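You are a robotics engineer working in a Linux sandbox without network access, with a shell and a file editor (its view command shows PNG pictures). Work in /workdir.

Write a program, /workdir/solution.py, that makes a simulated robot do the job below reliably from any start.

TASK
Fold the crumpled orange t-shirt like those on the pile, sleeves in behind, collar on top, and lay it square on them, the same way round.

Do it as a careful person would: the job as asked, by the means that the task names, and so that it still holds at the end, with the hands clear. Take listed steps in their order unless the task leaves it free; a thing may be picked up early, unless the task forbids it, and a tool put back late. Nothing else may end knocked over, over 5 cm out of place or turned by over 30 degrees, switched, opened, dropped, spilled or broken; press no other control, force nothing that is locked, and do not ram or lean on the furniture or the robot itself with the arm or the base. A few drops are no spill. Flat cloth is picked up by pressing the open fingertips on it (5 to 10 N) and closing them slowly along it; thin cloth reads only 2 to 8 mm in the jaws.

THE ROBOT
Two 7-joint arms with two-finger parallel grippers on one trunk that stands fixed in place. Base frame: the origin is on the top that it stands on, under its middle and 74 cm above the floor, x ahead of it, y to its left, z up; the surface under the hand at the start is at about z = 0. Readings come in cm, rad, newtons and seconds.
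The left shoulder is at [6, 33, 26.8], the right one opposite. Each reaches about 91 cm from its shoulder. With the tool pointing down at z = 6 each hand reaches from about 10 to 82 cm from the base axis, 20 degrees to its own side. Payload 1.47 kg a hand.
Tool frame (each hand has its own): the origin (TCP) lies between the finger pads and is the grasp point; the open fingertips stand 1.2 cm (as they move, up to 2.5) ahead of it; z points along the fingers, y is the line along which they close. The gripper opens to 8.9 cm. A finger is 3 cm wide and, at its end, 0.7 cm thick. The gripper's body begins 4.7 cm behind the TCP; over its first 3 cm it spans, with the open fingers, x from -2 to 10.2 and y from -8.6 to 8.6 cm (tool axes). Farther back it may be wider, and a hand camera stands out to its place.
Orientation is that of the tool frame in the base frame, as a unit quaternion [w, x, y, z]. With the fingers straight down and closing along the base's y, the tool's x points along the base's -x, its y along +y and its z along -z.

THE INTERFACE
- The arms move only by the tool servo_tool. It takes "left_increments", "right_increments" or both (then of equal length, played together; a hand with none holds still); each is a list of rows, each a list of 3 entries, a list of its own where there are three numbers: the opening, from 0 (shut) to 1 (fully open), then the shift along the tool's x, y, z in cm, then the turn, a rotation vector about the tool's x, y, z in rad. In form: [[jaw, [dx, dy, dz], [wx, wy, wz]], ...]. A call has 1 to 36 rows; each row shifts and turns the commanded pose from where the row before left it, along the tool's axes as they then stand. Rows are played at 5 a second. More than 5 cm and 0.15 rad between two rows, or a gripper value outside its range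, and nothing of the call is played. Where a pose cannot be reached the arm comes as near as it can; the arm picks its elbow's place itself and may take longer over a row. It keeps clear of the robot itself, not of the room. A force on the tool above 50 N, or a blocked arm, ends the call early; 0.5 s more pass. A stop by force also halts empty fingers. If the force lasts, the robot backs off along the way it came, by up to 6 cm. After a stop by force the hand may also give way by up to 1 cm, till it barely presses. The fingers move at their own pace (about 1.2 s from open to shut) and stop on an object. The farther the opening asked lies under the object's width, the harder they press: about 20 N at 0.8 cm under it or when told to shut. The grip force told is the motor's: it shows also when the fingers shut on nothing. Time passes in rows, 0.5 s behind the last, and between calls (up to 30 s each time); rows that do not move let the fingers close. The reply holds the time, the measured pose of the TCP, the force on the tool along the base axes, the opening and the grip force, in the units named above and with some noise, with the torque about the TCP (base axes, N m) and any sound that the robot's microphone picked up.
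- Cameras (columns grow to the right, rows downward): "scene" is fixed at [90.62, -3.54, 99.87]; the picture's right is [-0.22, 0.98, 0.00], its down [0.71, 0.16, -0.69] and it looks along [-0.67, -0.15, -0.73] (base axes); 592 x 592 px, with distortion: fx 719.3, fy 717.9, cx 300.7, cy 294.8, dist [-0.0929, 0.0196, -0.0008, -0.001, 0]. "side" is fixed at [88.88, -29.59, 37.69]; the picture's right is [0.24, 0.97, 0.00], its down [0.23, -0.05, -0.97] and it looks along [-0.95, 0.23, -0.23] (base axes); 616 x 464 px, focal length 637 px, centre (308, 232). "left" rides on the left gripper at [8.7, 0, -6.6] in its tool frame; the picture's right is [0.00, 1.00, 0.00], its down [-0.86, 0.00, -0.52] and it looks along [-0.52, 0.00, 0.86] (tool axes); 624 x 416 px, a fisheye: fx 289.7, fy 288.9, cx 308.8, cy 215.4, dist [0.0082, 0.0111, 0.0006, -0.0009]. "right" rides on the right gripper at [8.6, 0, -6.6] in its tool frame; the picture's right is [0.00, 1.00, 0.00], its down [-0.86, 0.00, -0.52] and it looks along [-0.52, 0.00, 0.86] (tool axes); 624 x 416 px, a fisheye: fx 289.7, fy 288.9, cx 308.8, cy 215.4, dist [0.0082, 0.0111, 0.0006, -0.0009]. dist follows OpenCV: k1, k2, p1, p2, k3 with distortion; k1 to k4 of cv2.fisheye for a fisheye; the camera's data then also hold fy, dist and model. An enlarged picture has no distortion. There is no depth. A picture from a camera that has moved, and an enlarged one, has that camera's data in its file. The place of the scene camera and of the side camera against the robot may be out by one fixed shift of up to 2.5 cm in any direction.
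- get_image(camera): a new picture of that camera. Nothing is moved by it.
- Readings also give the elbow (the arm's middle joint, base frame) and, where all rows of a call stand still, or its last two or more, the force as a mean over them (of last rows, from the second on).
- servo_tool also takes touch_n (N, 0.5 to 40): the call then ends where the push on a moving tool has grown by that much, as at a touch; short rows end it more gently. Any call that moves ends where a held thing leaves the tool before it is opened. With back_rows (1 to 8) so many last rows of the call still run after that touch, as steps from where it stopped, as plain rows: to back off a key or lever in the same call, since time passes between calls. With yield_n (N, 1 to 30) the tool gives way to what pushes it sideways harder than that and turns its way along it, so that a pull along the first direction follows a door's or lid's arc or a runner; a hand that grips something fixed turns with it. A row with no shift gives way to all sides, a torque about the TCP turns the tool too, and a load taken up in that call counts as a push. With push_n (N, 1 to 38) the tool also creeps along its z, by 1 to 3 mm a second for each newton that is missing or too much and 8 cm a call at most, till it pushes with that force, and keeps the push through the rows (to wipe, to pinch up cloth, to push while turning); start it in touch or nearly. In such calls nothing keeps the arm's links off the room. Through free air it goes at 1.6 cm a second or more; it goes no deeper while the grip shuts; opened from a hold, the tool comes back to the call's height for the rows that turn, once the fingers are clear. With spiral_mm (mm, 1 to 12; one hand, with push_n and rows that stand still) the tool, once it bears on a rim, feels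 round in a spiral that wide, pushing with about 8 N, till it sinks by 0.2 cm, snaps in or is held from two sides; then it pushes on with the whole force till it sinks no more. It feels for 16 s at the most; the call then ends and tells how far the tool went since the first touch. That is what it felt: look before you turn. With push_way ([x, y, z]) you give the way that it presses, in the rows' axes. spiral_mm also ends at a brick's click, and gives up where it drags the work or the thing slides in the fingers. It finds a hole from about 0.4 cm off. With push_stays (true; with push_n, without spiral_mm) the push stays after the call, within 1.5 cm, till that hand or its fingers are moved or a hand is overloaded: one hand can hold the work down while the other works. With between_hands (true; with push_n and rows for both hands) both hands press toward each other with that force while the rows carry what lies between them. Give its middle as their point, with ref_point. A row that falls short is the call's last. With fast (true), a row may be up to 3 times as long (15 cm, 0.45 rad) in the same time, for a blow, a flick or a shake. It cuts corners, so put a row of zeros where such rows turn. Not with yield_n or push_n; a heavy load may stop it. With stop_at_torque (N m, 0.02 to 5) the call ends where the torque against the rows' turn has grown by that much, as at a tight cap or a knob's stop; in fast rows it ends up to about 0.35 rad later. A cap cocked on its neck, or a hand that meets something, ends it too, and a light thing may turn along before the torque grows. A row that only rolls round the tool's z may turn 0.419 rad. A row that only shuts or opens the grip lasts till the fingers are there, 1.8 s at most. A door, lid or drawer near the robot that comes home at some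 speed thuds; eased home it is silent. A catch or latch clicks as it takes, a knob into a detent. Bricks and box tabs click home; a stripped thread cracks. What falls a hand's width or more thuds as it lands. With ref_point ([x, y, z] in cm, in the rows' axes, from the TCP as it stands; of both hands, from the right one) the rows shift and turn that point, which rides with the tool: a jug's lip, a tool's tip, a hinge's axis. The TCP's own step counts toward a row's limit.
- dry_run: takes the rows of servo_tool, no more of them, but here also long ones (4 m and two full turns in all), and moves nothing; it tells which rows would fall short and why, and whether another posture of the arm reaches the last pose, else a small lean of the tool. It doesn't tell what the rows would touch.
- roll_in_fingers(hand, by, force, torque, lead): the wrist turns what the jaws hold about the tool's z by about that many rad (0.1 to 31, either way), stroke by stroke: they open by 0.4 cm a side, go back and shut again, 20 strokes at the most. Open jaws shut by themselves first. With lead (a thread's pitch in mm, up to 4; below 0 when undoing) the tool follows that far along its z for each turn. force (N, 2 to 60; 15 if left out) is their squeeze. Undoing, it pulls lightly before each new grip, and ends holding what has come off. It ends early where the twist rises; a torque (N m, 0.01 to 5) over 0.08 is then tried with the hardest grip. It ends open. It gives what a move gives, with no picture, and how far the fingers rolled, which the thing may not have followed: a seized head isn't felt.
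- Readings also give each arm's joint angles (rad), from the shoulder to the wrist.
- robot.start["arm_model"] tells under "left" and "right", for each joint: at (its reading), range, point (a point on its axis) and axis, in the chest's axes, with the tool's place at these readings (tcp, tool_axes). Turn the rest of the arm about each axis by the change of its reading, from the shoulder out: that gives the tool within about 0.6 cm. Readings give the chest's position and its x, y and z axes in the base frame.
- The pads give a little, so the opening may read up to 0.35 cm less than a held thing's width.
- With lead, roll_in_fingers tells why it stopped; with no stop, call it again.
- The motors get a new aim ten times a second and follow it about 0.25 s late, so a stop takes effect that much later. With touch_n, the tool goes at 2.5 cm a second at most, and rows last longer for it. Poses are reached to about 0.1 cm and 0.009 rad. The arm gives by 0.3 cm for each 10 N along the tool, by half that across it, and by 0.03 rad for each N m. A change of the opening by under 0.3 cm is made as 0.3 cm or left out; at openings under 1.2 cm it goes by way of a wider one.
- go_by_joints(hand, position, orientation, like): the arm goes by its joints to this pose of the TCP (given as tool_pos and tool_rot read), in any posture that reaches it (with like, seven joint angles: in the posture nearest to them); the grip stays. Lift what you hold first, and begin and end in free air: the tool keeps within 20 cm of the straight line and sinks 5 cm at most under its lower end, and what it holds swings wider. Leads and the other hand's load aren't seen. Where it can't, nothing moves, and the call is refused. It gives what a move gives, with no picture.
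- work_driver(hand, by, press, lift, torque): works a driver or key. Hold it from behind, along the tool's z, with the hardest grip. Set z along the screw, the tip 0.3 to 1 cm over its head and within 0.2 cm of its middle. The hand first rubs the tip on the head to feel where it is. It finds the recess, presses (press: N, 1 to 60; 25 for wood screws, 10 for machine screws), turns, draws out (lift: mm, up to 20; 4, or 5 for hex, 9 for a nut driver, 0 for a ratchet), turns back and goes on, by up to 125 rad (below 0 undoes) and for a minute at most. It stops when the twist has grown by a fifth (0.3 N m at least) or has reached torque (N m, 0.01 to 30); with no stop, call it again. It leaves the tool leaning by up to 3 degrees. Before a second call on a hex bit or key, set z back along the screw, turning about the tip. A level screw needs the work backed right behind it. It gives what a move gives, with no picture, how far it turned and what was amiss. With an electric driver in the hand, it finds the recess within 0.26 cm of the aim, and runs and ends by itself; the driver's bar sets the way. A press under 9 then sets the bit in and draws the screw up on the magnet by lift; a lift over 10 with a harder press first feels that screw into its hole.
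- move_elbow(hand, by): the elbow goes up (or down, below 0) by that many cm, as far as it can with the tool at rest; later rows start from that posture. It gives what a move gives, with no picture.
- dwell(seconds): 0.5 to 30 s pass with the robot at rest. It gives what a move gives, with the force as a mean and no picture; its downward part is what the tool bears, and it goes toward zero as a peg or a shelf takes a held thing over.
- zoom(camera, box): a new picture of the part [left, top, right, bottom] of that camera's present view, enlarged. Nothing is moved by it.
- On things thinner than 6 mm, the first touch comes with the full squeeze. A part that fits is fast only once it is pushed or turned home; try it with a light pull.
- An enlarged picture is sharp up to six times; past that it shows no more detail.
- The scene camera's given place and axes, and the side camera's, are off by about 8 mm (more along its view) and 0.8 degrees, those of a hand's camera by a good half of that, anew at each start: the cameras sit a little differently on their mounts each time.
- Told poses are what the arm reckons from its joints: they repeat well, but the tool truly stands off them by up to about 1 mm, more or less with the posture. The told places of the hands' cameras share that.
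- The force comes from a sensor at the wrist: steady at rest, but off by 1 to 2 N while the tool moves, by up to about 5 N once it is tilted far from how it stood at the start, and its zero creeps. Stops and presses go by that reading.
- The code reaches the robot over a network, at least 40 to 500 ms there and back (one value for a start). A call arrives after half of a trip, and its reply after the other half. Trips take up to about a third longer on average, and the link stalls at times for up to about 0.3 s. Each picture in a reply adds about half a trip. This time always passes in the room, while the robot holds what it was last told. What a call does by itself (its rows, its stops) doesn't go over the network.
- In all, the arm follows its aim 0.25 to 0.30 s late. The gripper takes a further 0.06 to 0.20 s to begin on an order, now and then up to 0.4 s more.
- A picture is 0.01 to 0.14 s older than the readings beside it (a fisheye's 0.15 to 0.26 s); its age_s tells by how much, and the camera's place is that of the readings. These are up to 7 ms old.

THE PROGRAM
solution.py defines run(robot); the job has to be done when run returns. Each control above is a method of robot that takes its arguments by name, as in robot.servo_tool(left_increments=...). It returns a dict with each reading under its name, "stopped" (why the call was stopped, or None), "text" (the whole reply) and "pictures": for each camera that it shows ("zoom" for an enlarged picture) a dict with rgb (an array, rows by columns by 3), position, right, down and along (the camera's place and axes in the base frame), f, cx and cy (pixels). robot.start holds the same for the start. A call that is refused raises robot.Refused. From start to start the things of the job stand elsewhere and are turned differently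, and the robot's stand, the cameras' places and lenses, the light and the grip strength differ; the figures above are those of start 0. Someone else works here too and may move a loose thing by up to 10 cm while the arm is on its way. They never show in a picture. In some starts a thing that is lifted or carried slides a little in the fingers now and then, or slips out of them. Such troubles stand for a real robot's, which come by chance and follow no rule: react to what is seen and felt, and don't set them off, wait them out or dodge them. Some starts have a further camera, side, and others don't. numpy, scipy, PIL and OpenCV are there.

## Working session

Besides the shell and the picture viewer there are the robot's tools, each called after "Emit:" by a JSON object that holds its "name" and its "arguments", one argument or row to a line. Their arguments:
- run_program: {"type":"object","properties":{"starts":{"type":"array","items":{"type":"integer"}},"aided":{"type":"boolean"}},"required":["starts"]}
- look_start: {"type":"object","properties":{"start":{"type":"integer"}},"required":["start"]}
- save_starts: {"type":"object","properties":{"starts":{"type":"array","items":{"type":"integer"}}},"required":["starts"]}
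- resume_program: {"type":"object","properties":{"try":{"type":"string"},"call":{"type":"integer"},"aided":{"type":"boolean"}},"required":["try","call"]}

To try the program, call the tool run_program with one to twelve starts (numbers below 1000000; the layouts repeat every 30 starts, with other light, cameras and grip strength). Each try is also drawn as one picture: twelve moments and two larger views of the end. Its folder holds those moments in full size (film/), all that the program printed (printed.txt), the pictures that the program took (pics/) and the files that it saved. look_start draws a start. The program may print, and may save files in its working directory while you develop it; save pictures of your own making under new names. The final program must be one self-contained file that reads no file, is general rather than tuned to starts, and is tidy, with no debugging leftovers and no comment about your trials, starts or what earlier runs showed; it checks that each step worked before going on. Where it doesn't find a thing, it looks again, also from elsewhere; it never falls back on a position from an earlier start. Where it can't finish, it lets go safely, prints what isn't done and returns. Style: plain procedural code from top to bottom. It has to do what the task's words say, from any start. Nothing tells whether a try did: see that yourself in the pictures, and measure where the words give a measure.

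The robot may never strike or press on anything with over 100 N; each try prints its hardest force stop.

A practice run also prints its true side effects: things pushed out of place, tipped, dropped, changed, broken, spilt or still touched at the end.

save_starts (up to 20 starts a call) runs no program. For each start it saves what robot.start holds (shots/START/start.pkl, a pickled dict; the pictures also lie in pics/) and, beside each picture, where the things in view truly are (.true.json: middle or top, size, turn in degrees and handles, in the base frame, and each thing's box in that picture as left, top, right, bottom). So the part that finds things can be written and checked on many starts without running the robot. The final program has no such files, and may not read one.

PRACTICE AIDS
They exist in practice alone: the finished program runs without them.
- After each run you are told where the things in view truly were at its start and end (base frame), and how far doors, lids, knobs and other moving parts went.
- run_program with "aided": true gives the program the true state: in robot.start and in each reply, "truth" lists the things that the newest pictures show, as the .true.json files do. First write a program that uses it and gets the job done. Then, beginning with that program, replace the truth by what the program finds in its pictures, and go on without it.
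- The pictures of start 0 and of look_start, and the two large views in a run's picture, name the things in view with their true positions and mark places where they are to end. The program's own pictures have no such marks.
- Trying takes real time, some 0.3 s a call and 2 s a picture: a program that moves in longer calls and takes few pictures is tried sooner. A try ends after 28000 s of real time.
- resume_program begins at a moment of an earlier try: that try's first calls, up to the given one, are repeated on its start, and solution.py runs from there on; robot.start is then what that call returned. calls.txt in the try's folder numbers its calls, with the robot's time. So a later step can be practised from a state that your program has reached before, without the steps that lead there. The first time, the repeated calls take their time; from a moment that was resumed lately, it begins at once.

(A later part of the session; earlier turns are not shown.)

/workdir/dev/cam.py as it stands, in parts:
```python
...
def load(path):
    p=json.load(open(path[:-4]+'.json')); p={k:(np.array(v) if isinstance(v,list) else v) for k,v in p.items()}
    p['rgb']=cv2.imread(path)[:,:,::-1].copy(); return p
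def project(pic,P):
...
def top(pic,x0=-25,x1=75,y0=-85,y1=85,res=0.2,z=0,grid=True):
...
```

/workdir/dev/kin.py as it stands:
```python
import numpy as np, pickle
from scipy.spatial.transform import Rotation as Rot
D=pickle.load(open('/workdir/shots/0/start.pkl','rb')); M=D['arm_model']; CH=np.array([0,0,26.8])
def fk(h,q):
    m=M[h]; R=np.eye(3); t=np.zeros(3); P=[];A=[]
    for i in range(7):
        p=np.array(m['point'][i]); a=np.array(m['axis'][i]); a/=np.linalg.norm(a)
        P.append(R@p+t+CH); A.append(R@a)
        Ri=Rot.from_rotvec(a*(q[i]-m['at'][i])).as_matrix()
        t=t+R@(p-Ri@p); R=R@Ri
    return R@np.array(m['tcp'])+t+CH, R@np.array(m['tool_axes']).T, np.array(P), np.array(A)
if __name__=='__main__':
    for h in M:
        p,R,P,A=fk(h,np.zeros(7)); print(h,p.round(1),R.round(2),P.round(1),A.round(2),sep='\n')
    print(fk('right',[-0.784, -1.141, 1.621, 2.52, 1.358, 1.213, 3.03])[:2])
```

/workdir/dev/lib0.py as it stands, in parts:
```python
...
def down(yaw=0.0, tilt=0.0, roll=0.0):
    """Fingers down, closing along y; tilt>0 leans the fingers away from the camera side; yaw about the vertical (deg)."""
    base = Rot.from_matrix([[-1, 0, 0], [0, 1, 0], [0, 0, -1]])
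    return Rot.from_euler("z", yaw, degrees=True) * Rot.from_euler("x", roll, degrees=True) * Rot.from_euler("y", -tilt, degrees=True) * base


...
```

View /workdir/dev/a.png

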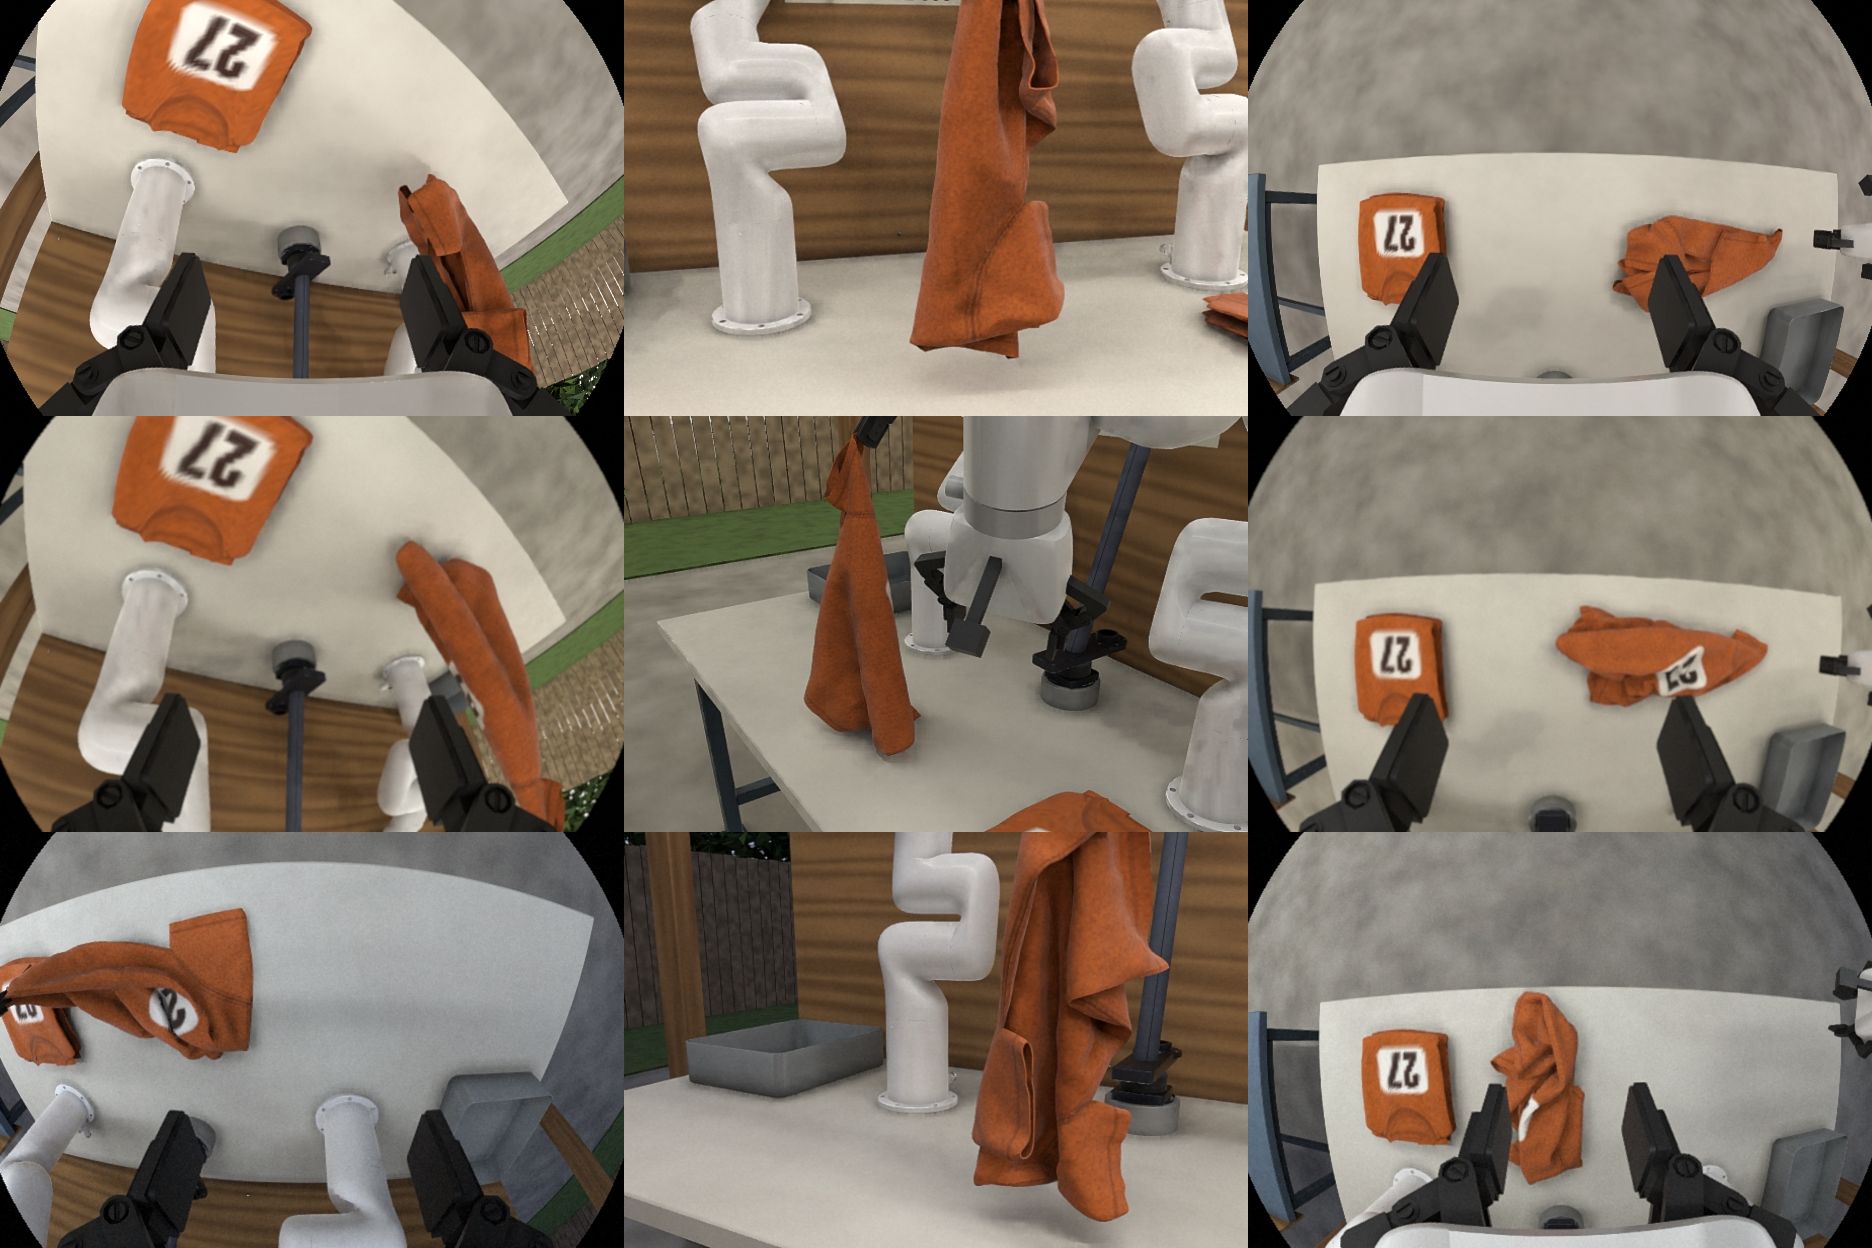

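View /workdir/runs/004_start0/film.png

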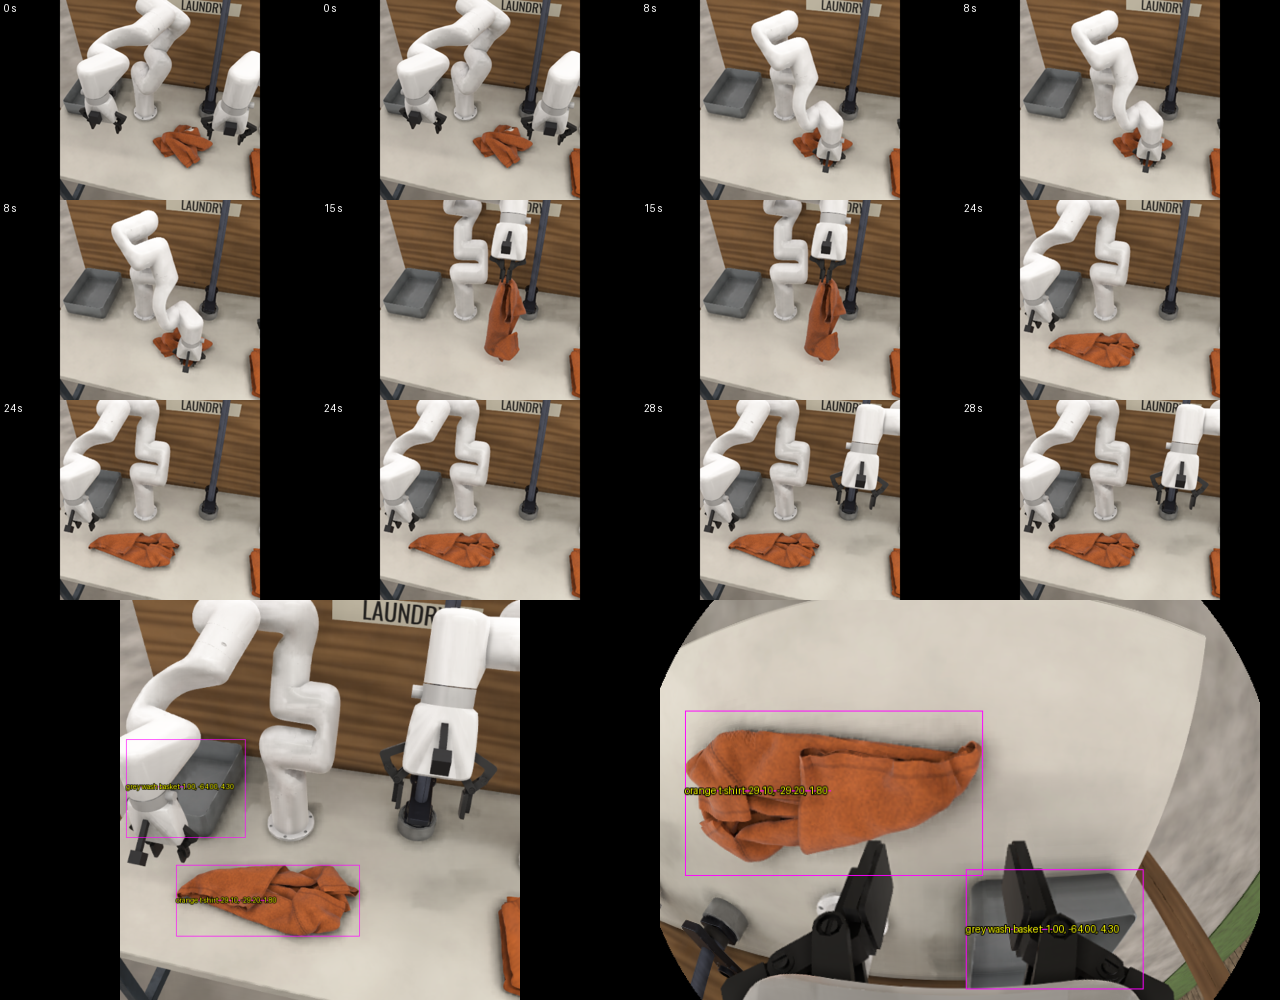

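```bash
cd /workdir; cat > dev/a.py <<'E'
import sys; sys.path.insert(0,'dev')
from kin import *
exec(open('dev/lib0.py').read())
def follow(h,q,way,W=np.ones(7)):
    q=np.array(q,float)
    for P1,R1 in way:
        p0,R0,_,_=fk(h,q); w=(Rot.from_matrix(R0).inv()*R1).as_rotvec()
        for t in np.linspace(0,1,41)[1:]:
            pt=p0+(np.array(P1)-p0)*t; Rt=(Rot.from_matrix(R0)*Rot.from_rotvec(w*t)).as_matrix()
            for it in range(2):
                p,R,P,A=fk(h,q)
                e=np.r_[(pt-p)/100,Rot.from_matrix(Rt@R.T).as_rotvec()]
                J=np.vstack([np.cross(A,p-P).T/100,A.T])*W
                q+=W*(J.T@np.linalg.solve(J@J.T+1e-6*np.eye(6),e))
    return q.round(3)
q0=[-0.061,-0.517,0.227,2.157,0.11,1.491,0.122]
print(follow('right',q0,[([32.55,-5.98,10],down(180)),([32.55,-5.98,3.32],down(180))]),[0.045,0.14,0.719,2.583,-0.213,0.459,0.96])
print(follow('right',q0,[([27.86,-19.09,10],down(180)),([27.86,-19.09,3.37],down(180))]),[0.113,-0.284,0.559,2.978,0.375,0.435,0.309])
print(follow('right',[0.183,-0.761,0.443,1.977,0.005,1.395,0.592],[([32,5,66],down(180,-65)),([32,-25,30],down(180)),([35,-50,5],down(180)),([35,-50,20],down(180))]),[-0.045,-0.48,-0.445,2.538,-0.234,1.051,-0.328])
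print(follow('left',[-0.326,-0.457,-0.023,2.128,-0.012,1.473,-0.346],[([36,0,45],down(180,-30))]),[-0.309,-0.693,0.892,1.88,0.253,1.272,0.559])
print(follow('left',[-0.757,-0.442,0.878,2.257,0.297,1.159,-1.33],[([36,0,45],down(180,-30))]),[-0.742,-1.103,0.866,1.834,0.75,1.513,0.197])
print(follow('right',D['right_joint angles'],[([38,-22,45],down(0,-25))]),[-1.518,-0.417,1.335,1.36,0.377,2.29,3.044])
print(fk('right',[0.183,-0.761,0.443,1.977,0.005,1.395,0.592])[2].round(1))
print(fk('left',[-0.742,-1.103,0.866,1.834,0.75,1.513,0.197])[2].round(1))
import pickle
for s in range(30):
    d=pickle.load(open(f'shots/{s}/start.pkl','rb')); print(s,np.round(d['left_joint angles'],1),np.round(d['right_joint angles'],1)) if s in (1,4,13,14,21,24,28) else 0
E
python3 dev/a.py
```

```text
[ 0.044  0.143  0.721  2.579 -0.212  0.464  0.95 ] [0.045, 0.14, 0.719, 2.583, -0.213, 0.459, 0.96]
[ 0.097 -0.288  0.583  2.98   0.383  0.432  0.31 ] [0.113, -0.284, 0.559, 2.978, 0.375, 0.435, 0.309]
[-0.039 -0.476 -0.453  2.532 -0.233  1.055 -0.331] [-0.045, -0.48, -0.445, 2.538, -0.234, 1.051, -0.328]
[-0.292 -0.681  0.886  1.882  0.238  1.266  0.571] [-0.309, -0.693, 0.892, 1.88, 0.253, 1.272, 0.559]
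[-0.746 -1.104  0.868  1.834  0.754  1.514  0.195] [-0.742, -1.103, 0.866, 1.834, 0.75, 1.513, 0.197]
[-1.071 -0.052  1.264  1.388  0.155  2.195  3.387] [-1.518, -0.417, 1.335, 1.36, 0.377, 2.29, 3.044]
[[  6.  -33.   26.8]
 [  6.  -33.   26.8]
 [-13.9 -36.7  48. ]
 [-10.9 -33.8  51.3]
 [ 13.  -14.4  68.2]
 [ 13.  -14.4  68.2]
 [ 23.5 -10.1  63.3]]
[[  6.   33.   26.8]
 [  6.   33.   26.8]
 [-13.3  15.3  40. ]
 [ -9.4  13.4  43.1]
 [ 17.1   1.5  62.7]
 [ 17.1   1.5  62.7]
 [ 28.4   0.   58.1]]
1 [ 0.5  0.1  0.2  1.7 -0.   1.3 -2.5] [ 1.2 -0.9 -0.6  2.2 -0.5  1.7 -2.5]
4 [ 0.8  0.1  0.1  1.8 -0.   1.3 -2.3] [-1.1 -0.4  0.6  2.   0.2  1.5  2.6]
13 [ 1.2 -0.5 -0.7  2.1 -0.3  1.4 -2.5] [ 1.  -0.4 -0.4  2.  -0.1  1.5 -2.4]
14 [ 1.1 -0.4 -0.4  2.  -0.2  1.5 -2.4] [ 1.4 -0.5 -0.9  2.2 -0.4  1.3 -2.4]
21 [ 0.6 -0.1  0.2  1.9  0.   1.3 -2.4] [ 1.3 -0.8 -0.7  2.2 -0.5  1.7 -2.4]
24 [ 0.7 -0.3 -0.3  2.1 -0.1  1.3 -2.7] [ 1.  -0.2 -0.5  2.1 -0.1  1.2 -2.6]
28 [ 0.4  0.1  0.2  1.8 -0.   1.2 -2.5] [ 1.1 -0.9 -0.6  2.2 -0.5  1.7 -2.5]
```

```bash
cd /workdir; cat > dev/a.py <<'E'
import sys; sys.path.insert(0,'dev')
from cam import *
for s in range(30):
    out=[]
    for c in ('left','right'):
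        p=load(f'shots/{s}/pics/000_{c}.png'); y=p['position'][1]
        im=top(p,40,70,y-3,y+3,0.1,grid=False).astype(float).mean((1,2))
        g=np.convolve(im,[1,1,1,1,0,-1,-1,-1,-1],'valid'); out.append(round(40+0.1*(np.argmin(g)+4),1))
    print(s,out,end=' | ')
E
python3 dev/a.py
```

```text
0 [np.float64(50.2), np.float64(50.8)] | 1 [np.float64(50.9), np.float64(50.9)] | 2 [np.float64(51.1), np.float64(50.8)] | 3 [np.float64(51.4), np.float64(50.8)] | 4 [np.float64(58.4), np.float64(57.9)] | 5 [np.float64(53.7), np.float64(53.9)] | 6 [np.float64(63.5), np.float64(63.3)] | 7 [np.float64(50.8), np.float64(50.5)] | 8 [np.float64(50.2), np.float64(49.8)] | 9 [np.float64(63.6), np.float64(63.1)] | 10 [np.float64(50.8), np.float64(50.6)] | 11 [np.float64(58.1), np.float64(59.0)] | 12 [np.float64(53.6), np.float64(54.2)] | 13 [np.float64(50.6), np.float64(49.8)] | 14 [np.float64(50.8), np.float64(50.9)] | 15 [np.float64(50.9), np.float64(50.3)] | 16 [np.float64(51.0), np.float64(50.5)] | 17 [np.float64(58.5), np.float64(58.2)] | 18 [np.float64(64.3), np.float64(63.4)] | 19 [np.float64(64.0), np.float64(64.0)] | 20 [np.float64(63.7), np.float64(63.3)] | 21 [np.float64(51.4), np.float64(50.5)] | 22 [np.float64(58.2), np.float64(58.2)] | 23 [np.float64(50.5), np.float64(51.2)] | 24 [np.float64(51.1), np.float64(50.6)] | 25 [np.float64(64.1), np.float64(63.4)] | 26 [np.float64(51.3), np.float64(51.1)] | 27 [np.float64(51.3), np.float64(50.9)] | 28 [np.float64(50.9), np.float64(50.0)] | 29 [np.float64(51.1), np.float64(50.3)] | 
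```

Emit:
{"name": "look_start", "arguments": {
  "start": 12
}}

```text
time: 0.0
left_tool_pos: [38.54, -6.91, 34.78]
left_tool_rot: [0.0, 0.0, 1.0, -0.001]
left_ft_force: [0.0, 0.0, 0.0]
left_moment: [0.0, 0.0, 0.0]
left_finger_gap: 8.88
left_grip_force: 0.1
left_joint angles: [0.803, 0.131, 0.091, 1.539, -0.01, 1.47, -2.246]
left_elbow: [11.89, 26.2, 55.22]
right_tool_pos: [41.8, -48.52, 27.9]
right_tool_rot: [0.0, 0.0, 1.0, 0.001]
right_ft_force: [0.0, 0.0, 0.0]
right_moment: [0.0, 0.0, 0.0]
right_finger_gap: 8.88
right_grip_force: 0.1
right_joint angles: [-1.152, -0.377, 0.641, 2.189, 0.234, 1.269, 2.525]
right_elbow: [6.09, -25.41, 55.6]
chest position: [0.01, -0.0, 26.78]
chest axes: [[1.0, 0.0, 0.0], [0.0, 1.0, 0.0], [0.0, 0.0, 1.0]]
pictures: runs/005_start12/pics/000_scene.png, runs/005_start12/pics/000_right.png, runs/005_start12/pics/000_left.png, runs/005_start12/pics/000_side.png
```

View /workdir/runs/005_start12/pics/000_scene.png

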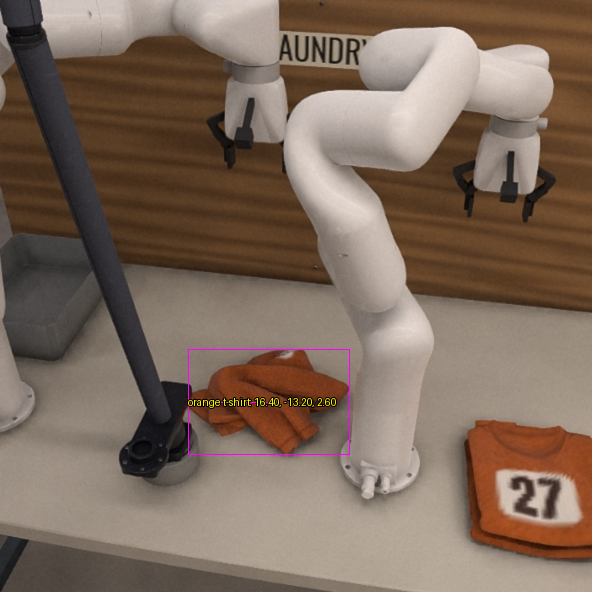

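```bash
cd /workdir; cat > dev/a.py <<'E'
import sys,pickle; sys.path.insert(0,'dev')
from cam import *
from kin import *
# link index (number of joints applied), centre at zero pose relative to shoulder, radius
SP=[(0,0,0,-22,5.5),(0,0,0,-13,5.2),(1,0,-2,-4,5.5),(1,0,-3,0,5.5),(2,0,7,0,5.5),(2,0,6,9,5.5),(2,0,1,16,5.2),(3,2,-2,24,5.2),(3,5.25,-3,29.3,5.2),
(4,5.25,6,29.3,5.2),(4,0,5,37,5),(4,-2.5,1,44,4.8),(5,-2.5,-1,51,4.8),(5,-2.5,-6,57,4.2),(5,-2.5,-6,63.6,4.5),(6,-2.5,1,63.6,4.8),(6,-10.1,0,62,4.8),(6,-10.1,0,68,4.5),(7,-10.1,0,74,4.5)]
def frames(h,q):
    m=M[h]; _,_,P0,A0=fk(h,np.zeros(7)); R=np.eye(3); t=np.zeros(3); F=[(R,t)]
    for i in range(7):
        Ri=Rot.from_rotvec(A0[i]*q[i]).as_matrix(); t=t+R@(P0[i]-Ri@P0[i]); R=R@Ri; F.append((R,t))
    return F,P0[0]
ims=[]
for s,cam in [(0,'scene'),(12,'scene'),(18,'scene'),(28,'scene'),(4,'scene'),(10,'scene')]:
    d=pickle.load(open(f'shots/{s}/start.pkl','rb')); p=d['pictures'][cam]; im=p['rgb'][:,:,::-1].copy()
    for h in M:
        F,sh=frames(h,d[h+'_joint angles'])
        for l,x,y,z,r in SP:
            c=F[l][0]@(sh+[x,y,z])+F[l][1]; uv=project(p,c); dist=(c-p['position'])@p['along']
            if dist>5: cv2.circle(im,tuple(int(v) for v in uv),int(p['f']*r/dist),[(0,0,255),(0,160,0),(255,0,0)][l%3],1)
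    ims.append(im)
cv2.imwrite('dev/a.png',np.vstack([np.hstack(ims[:3]),np.hstack(ims[3:])]))
E
python3 dev/a.py
```

```text
(no output)
```

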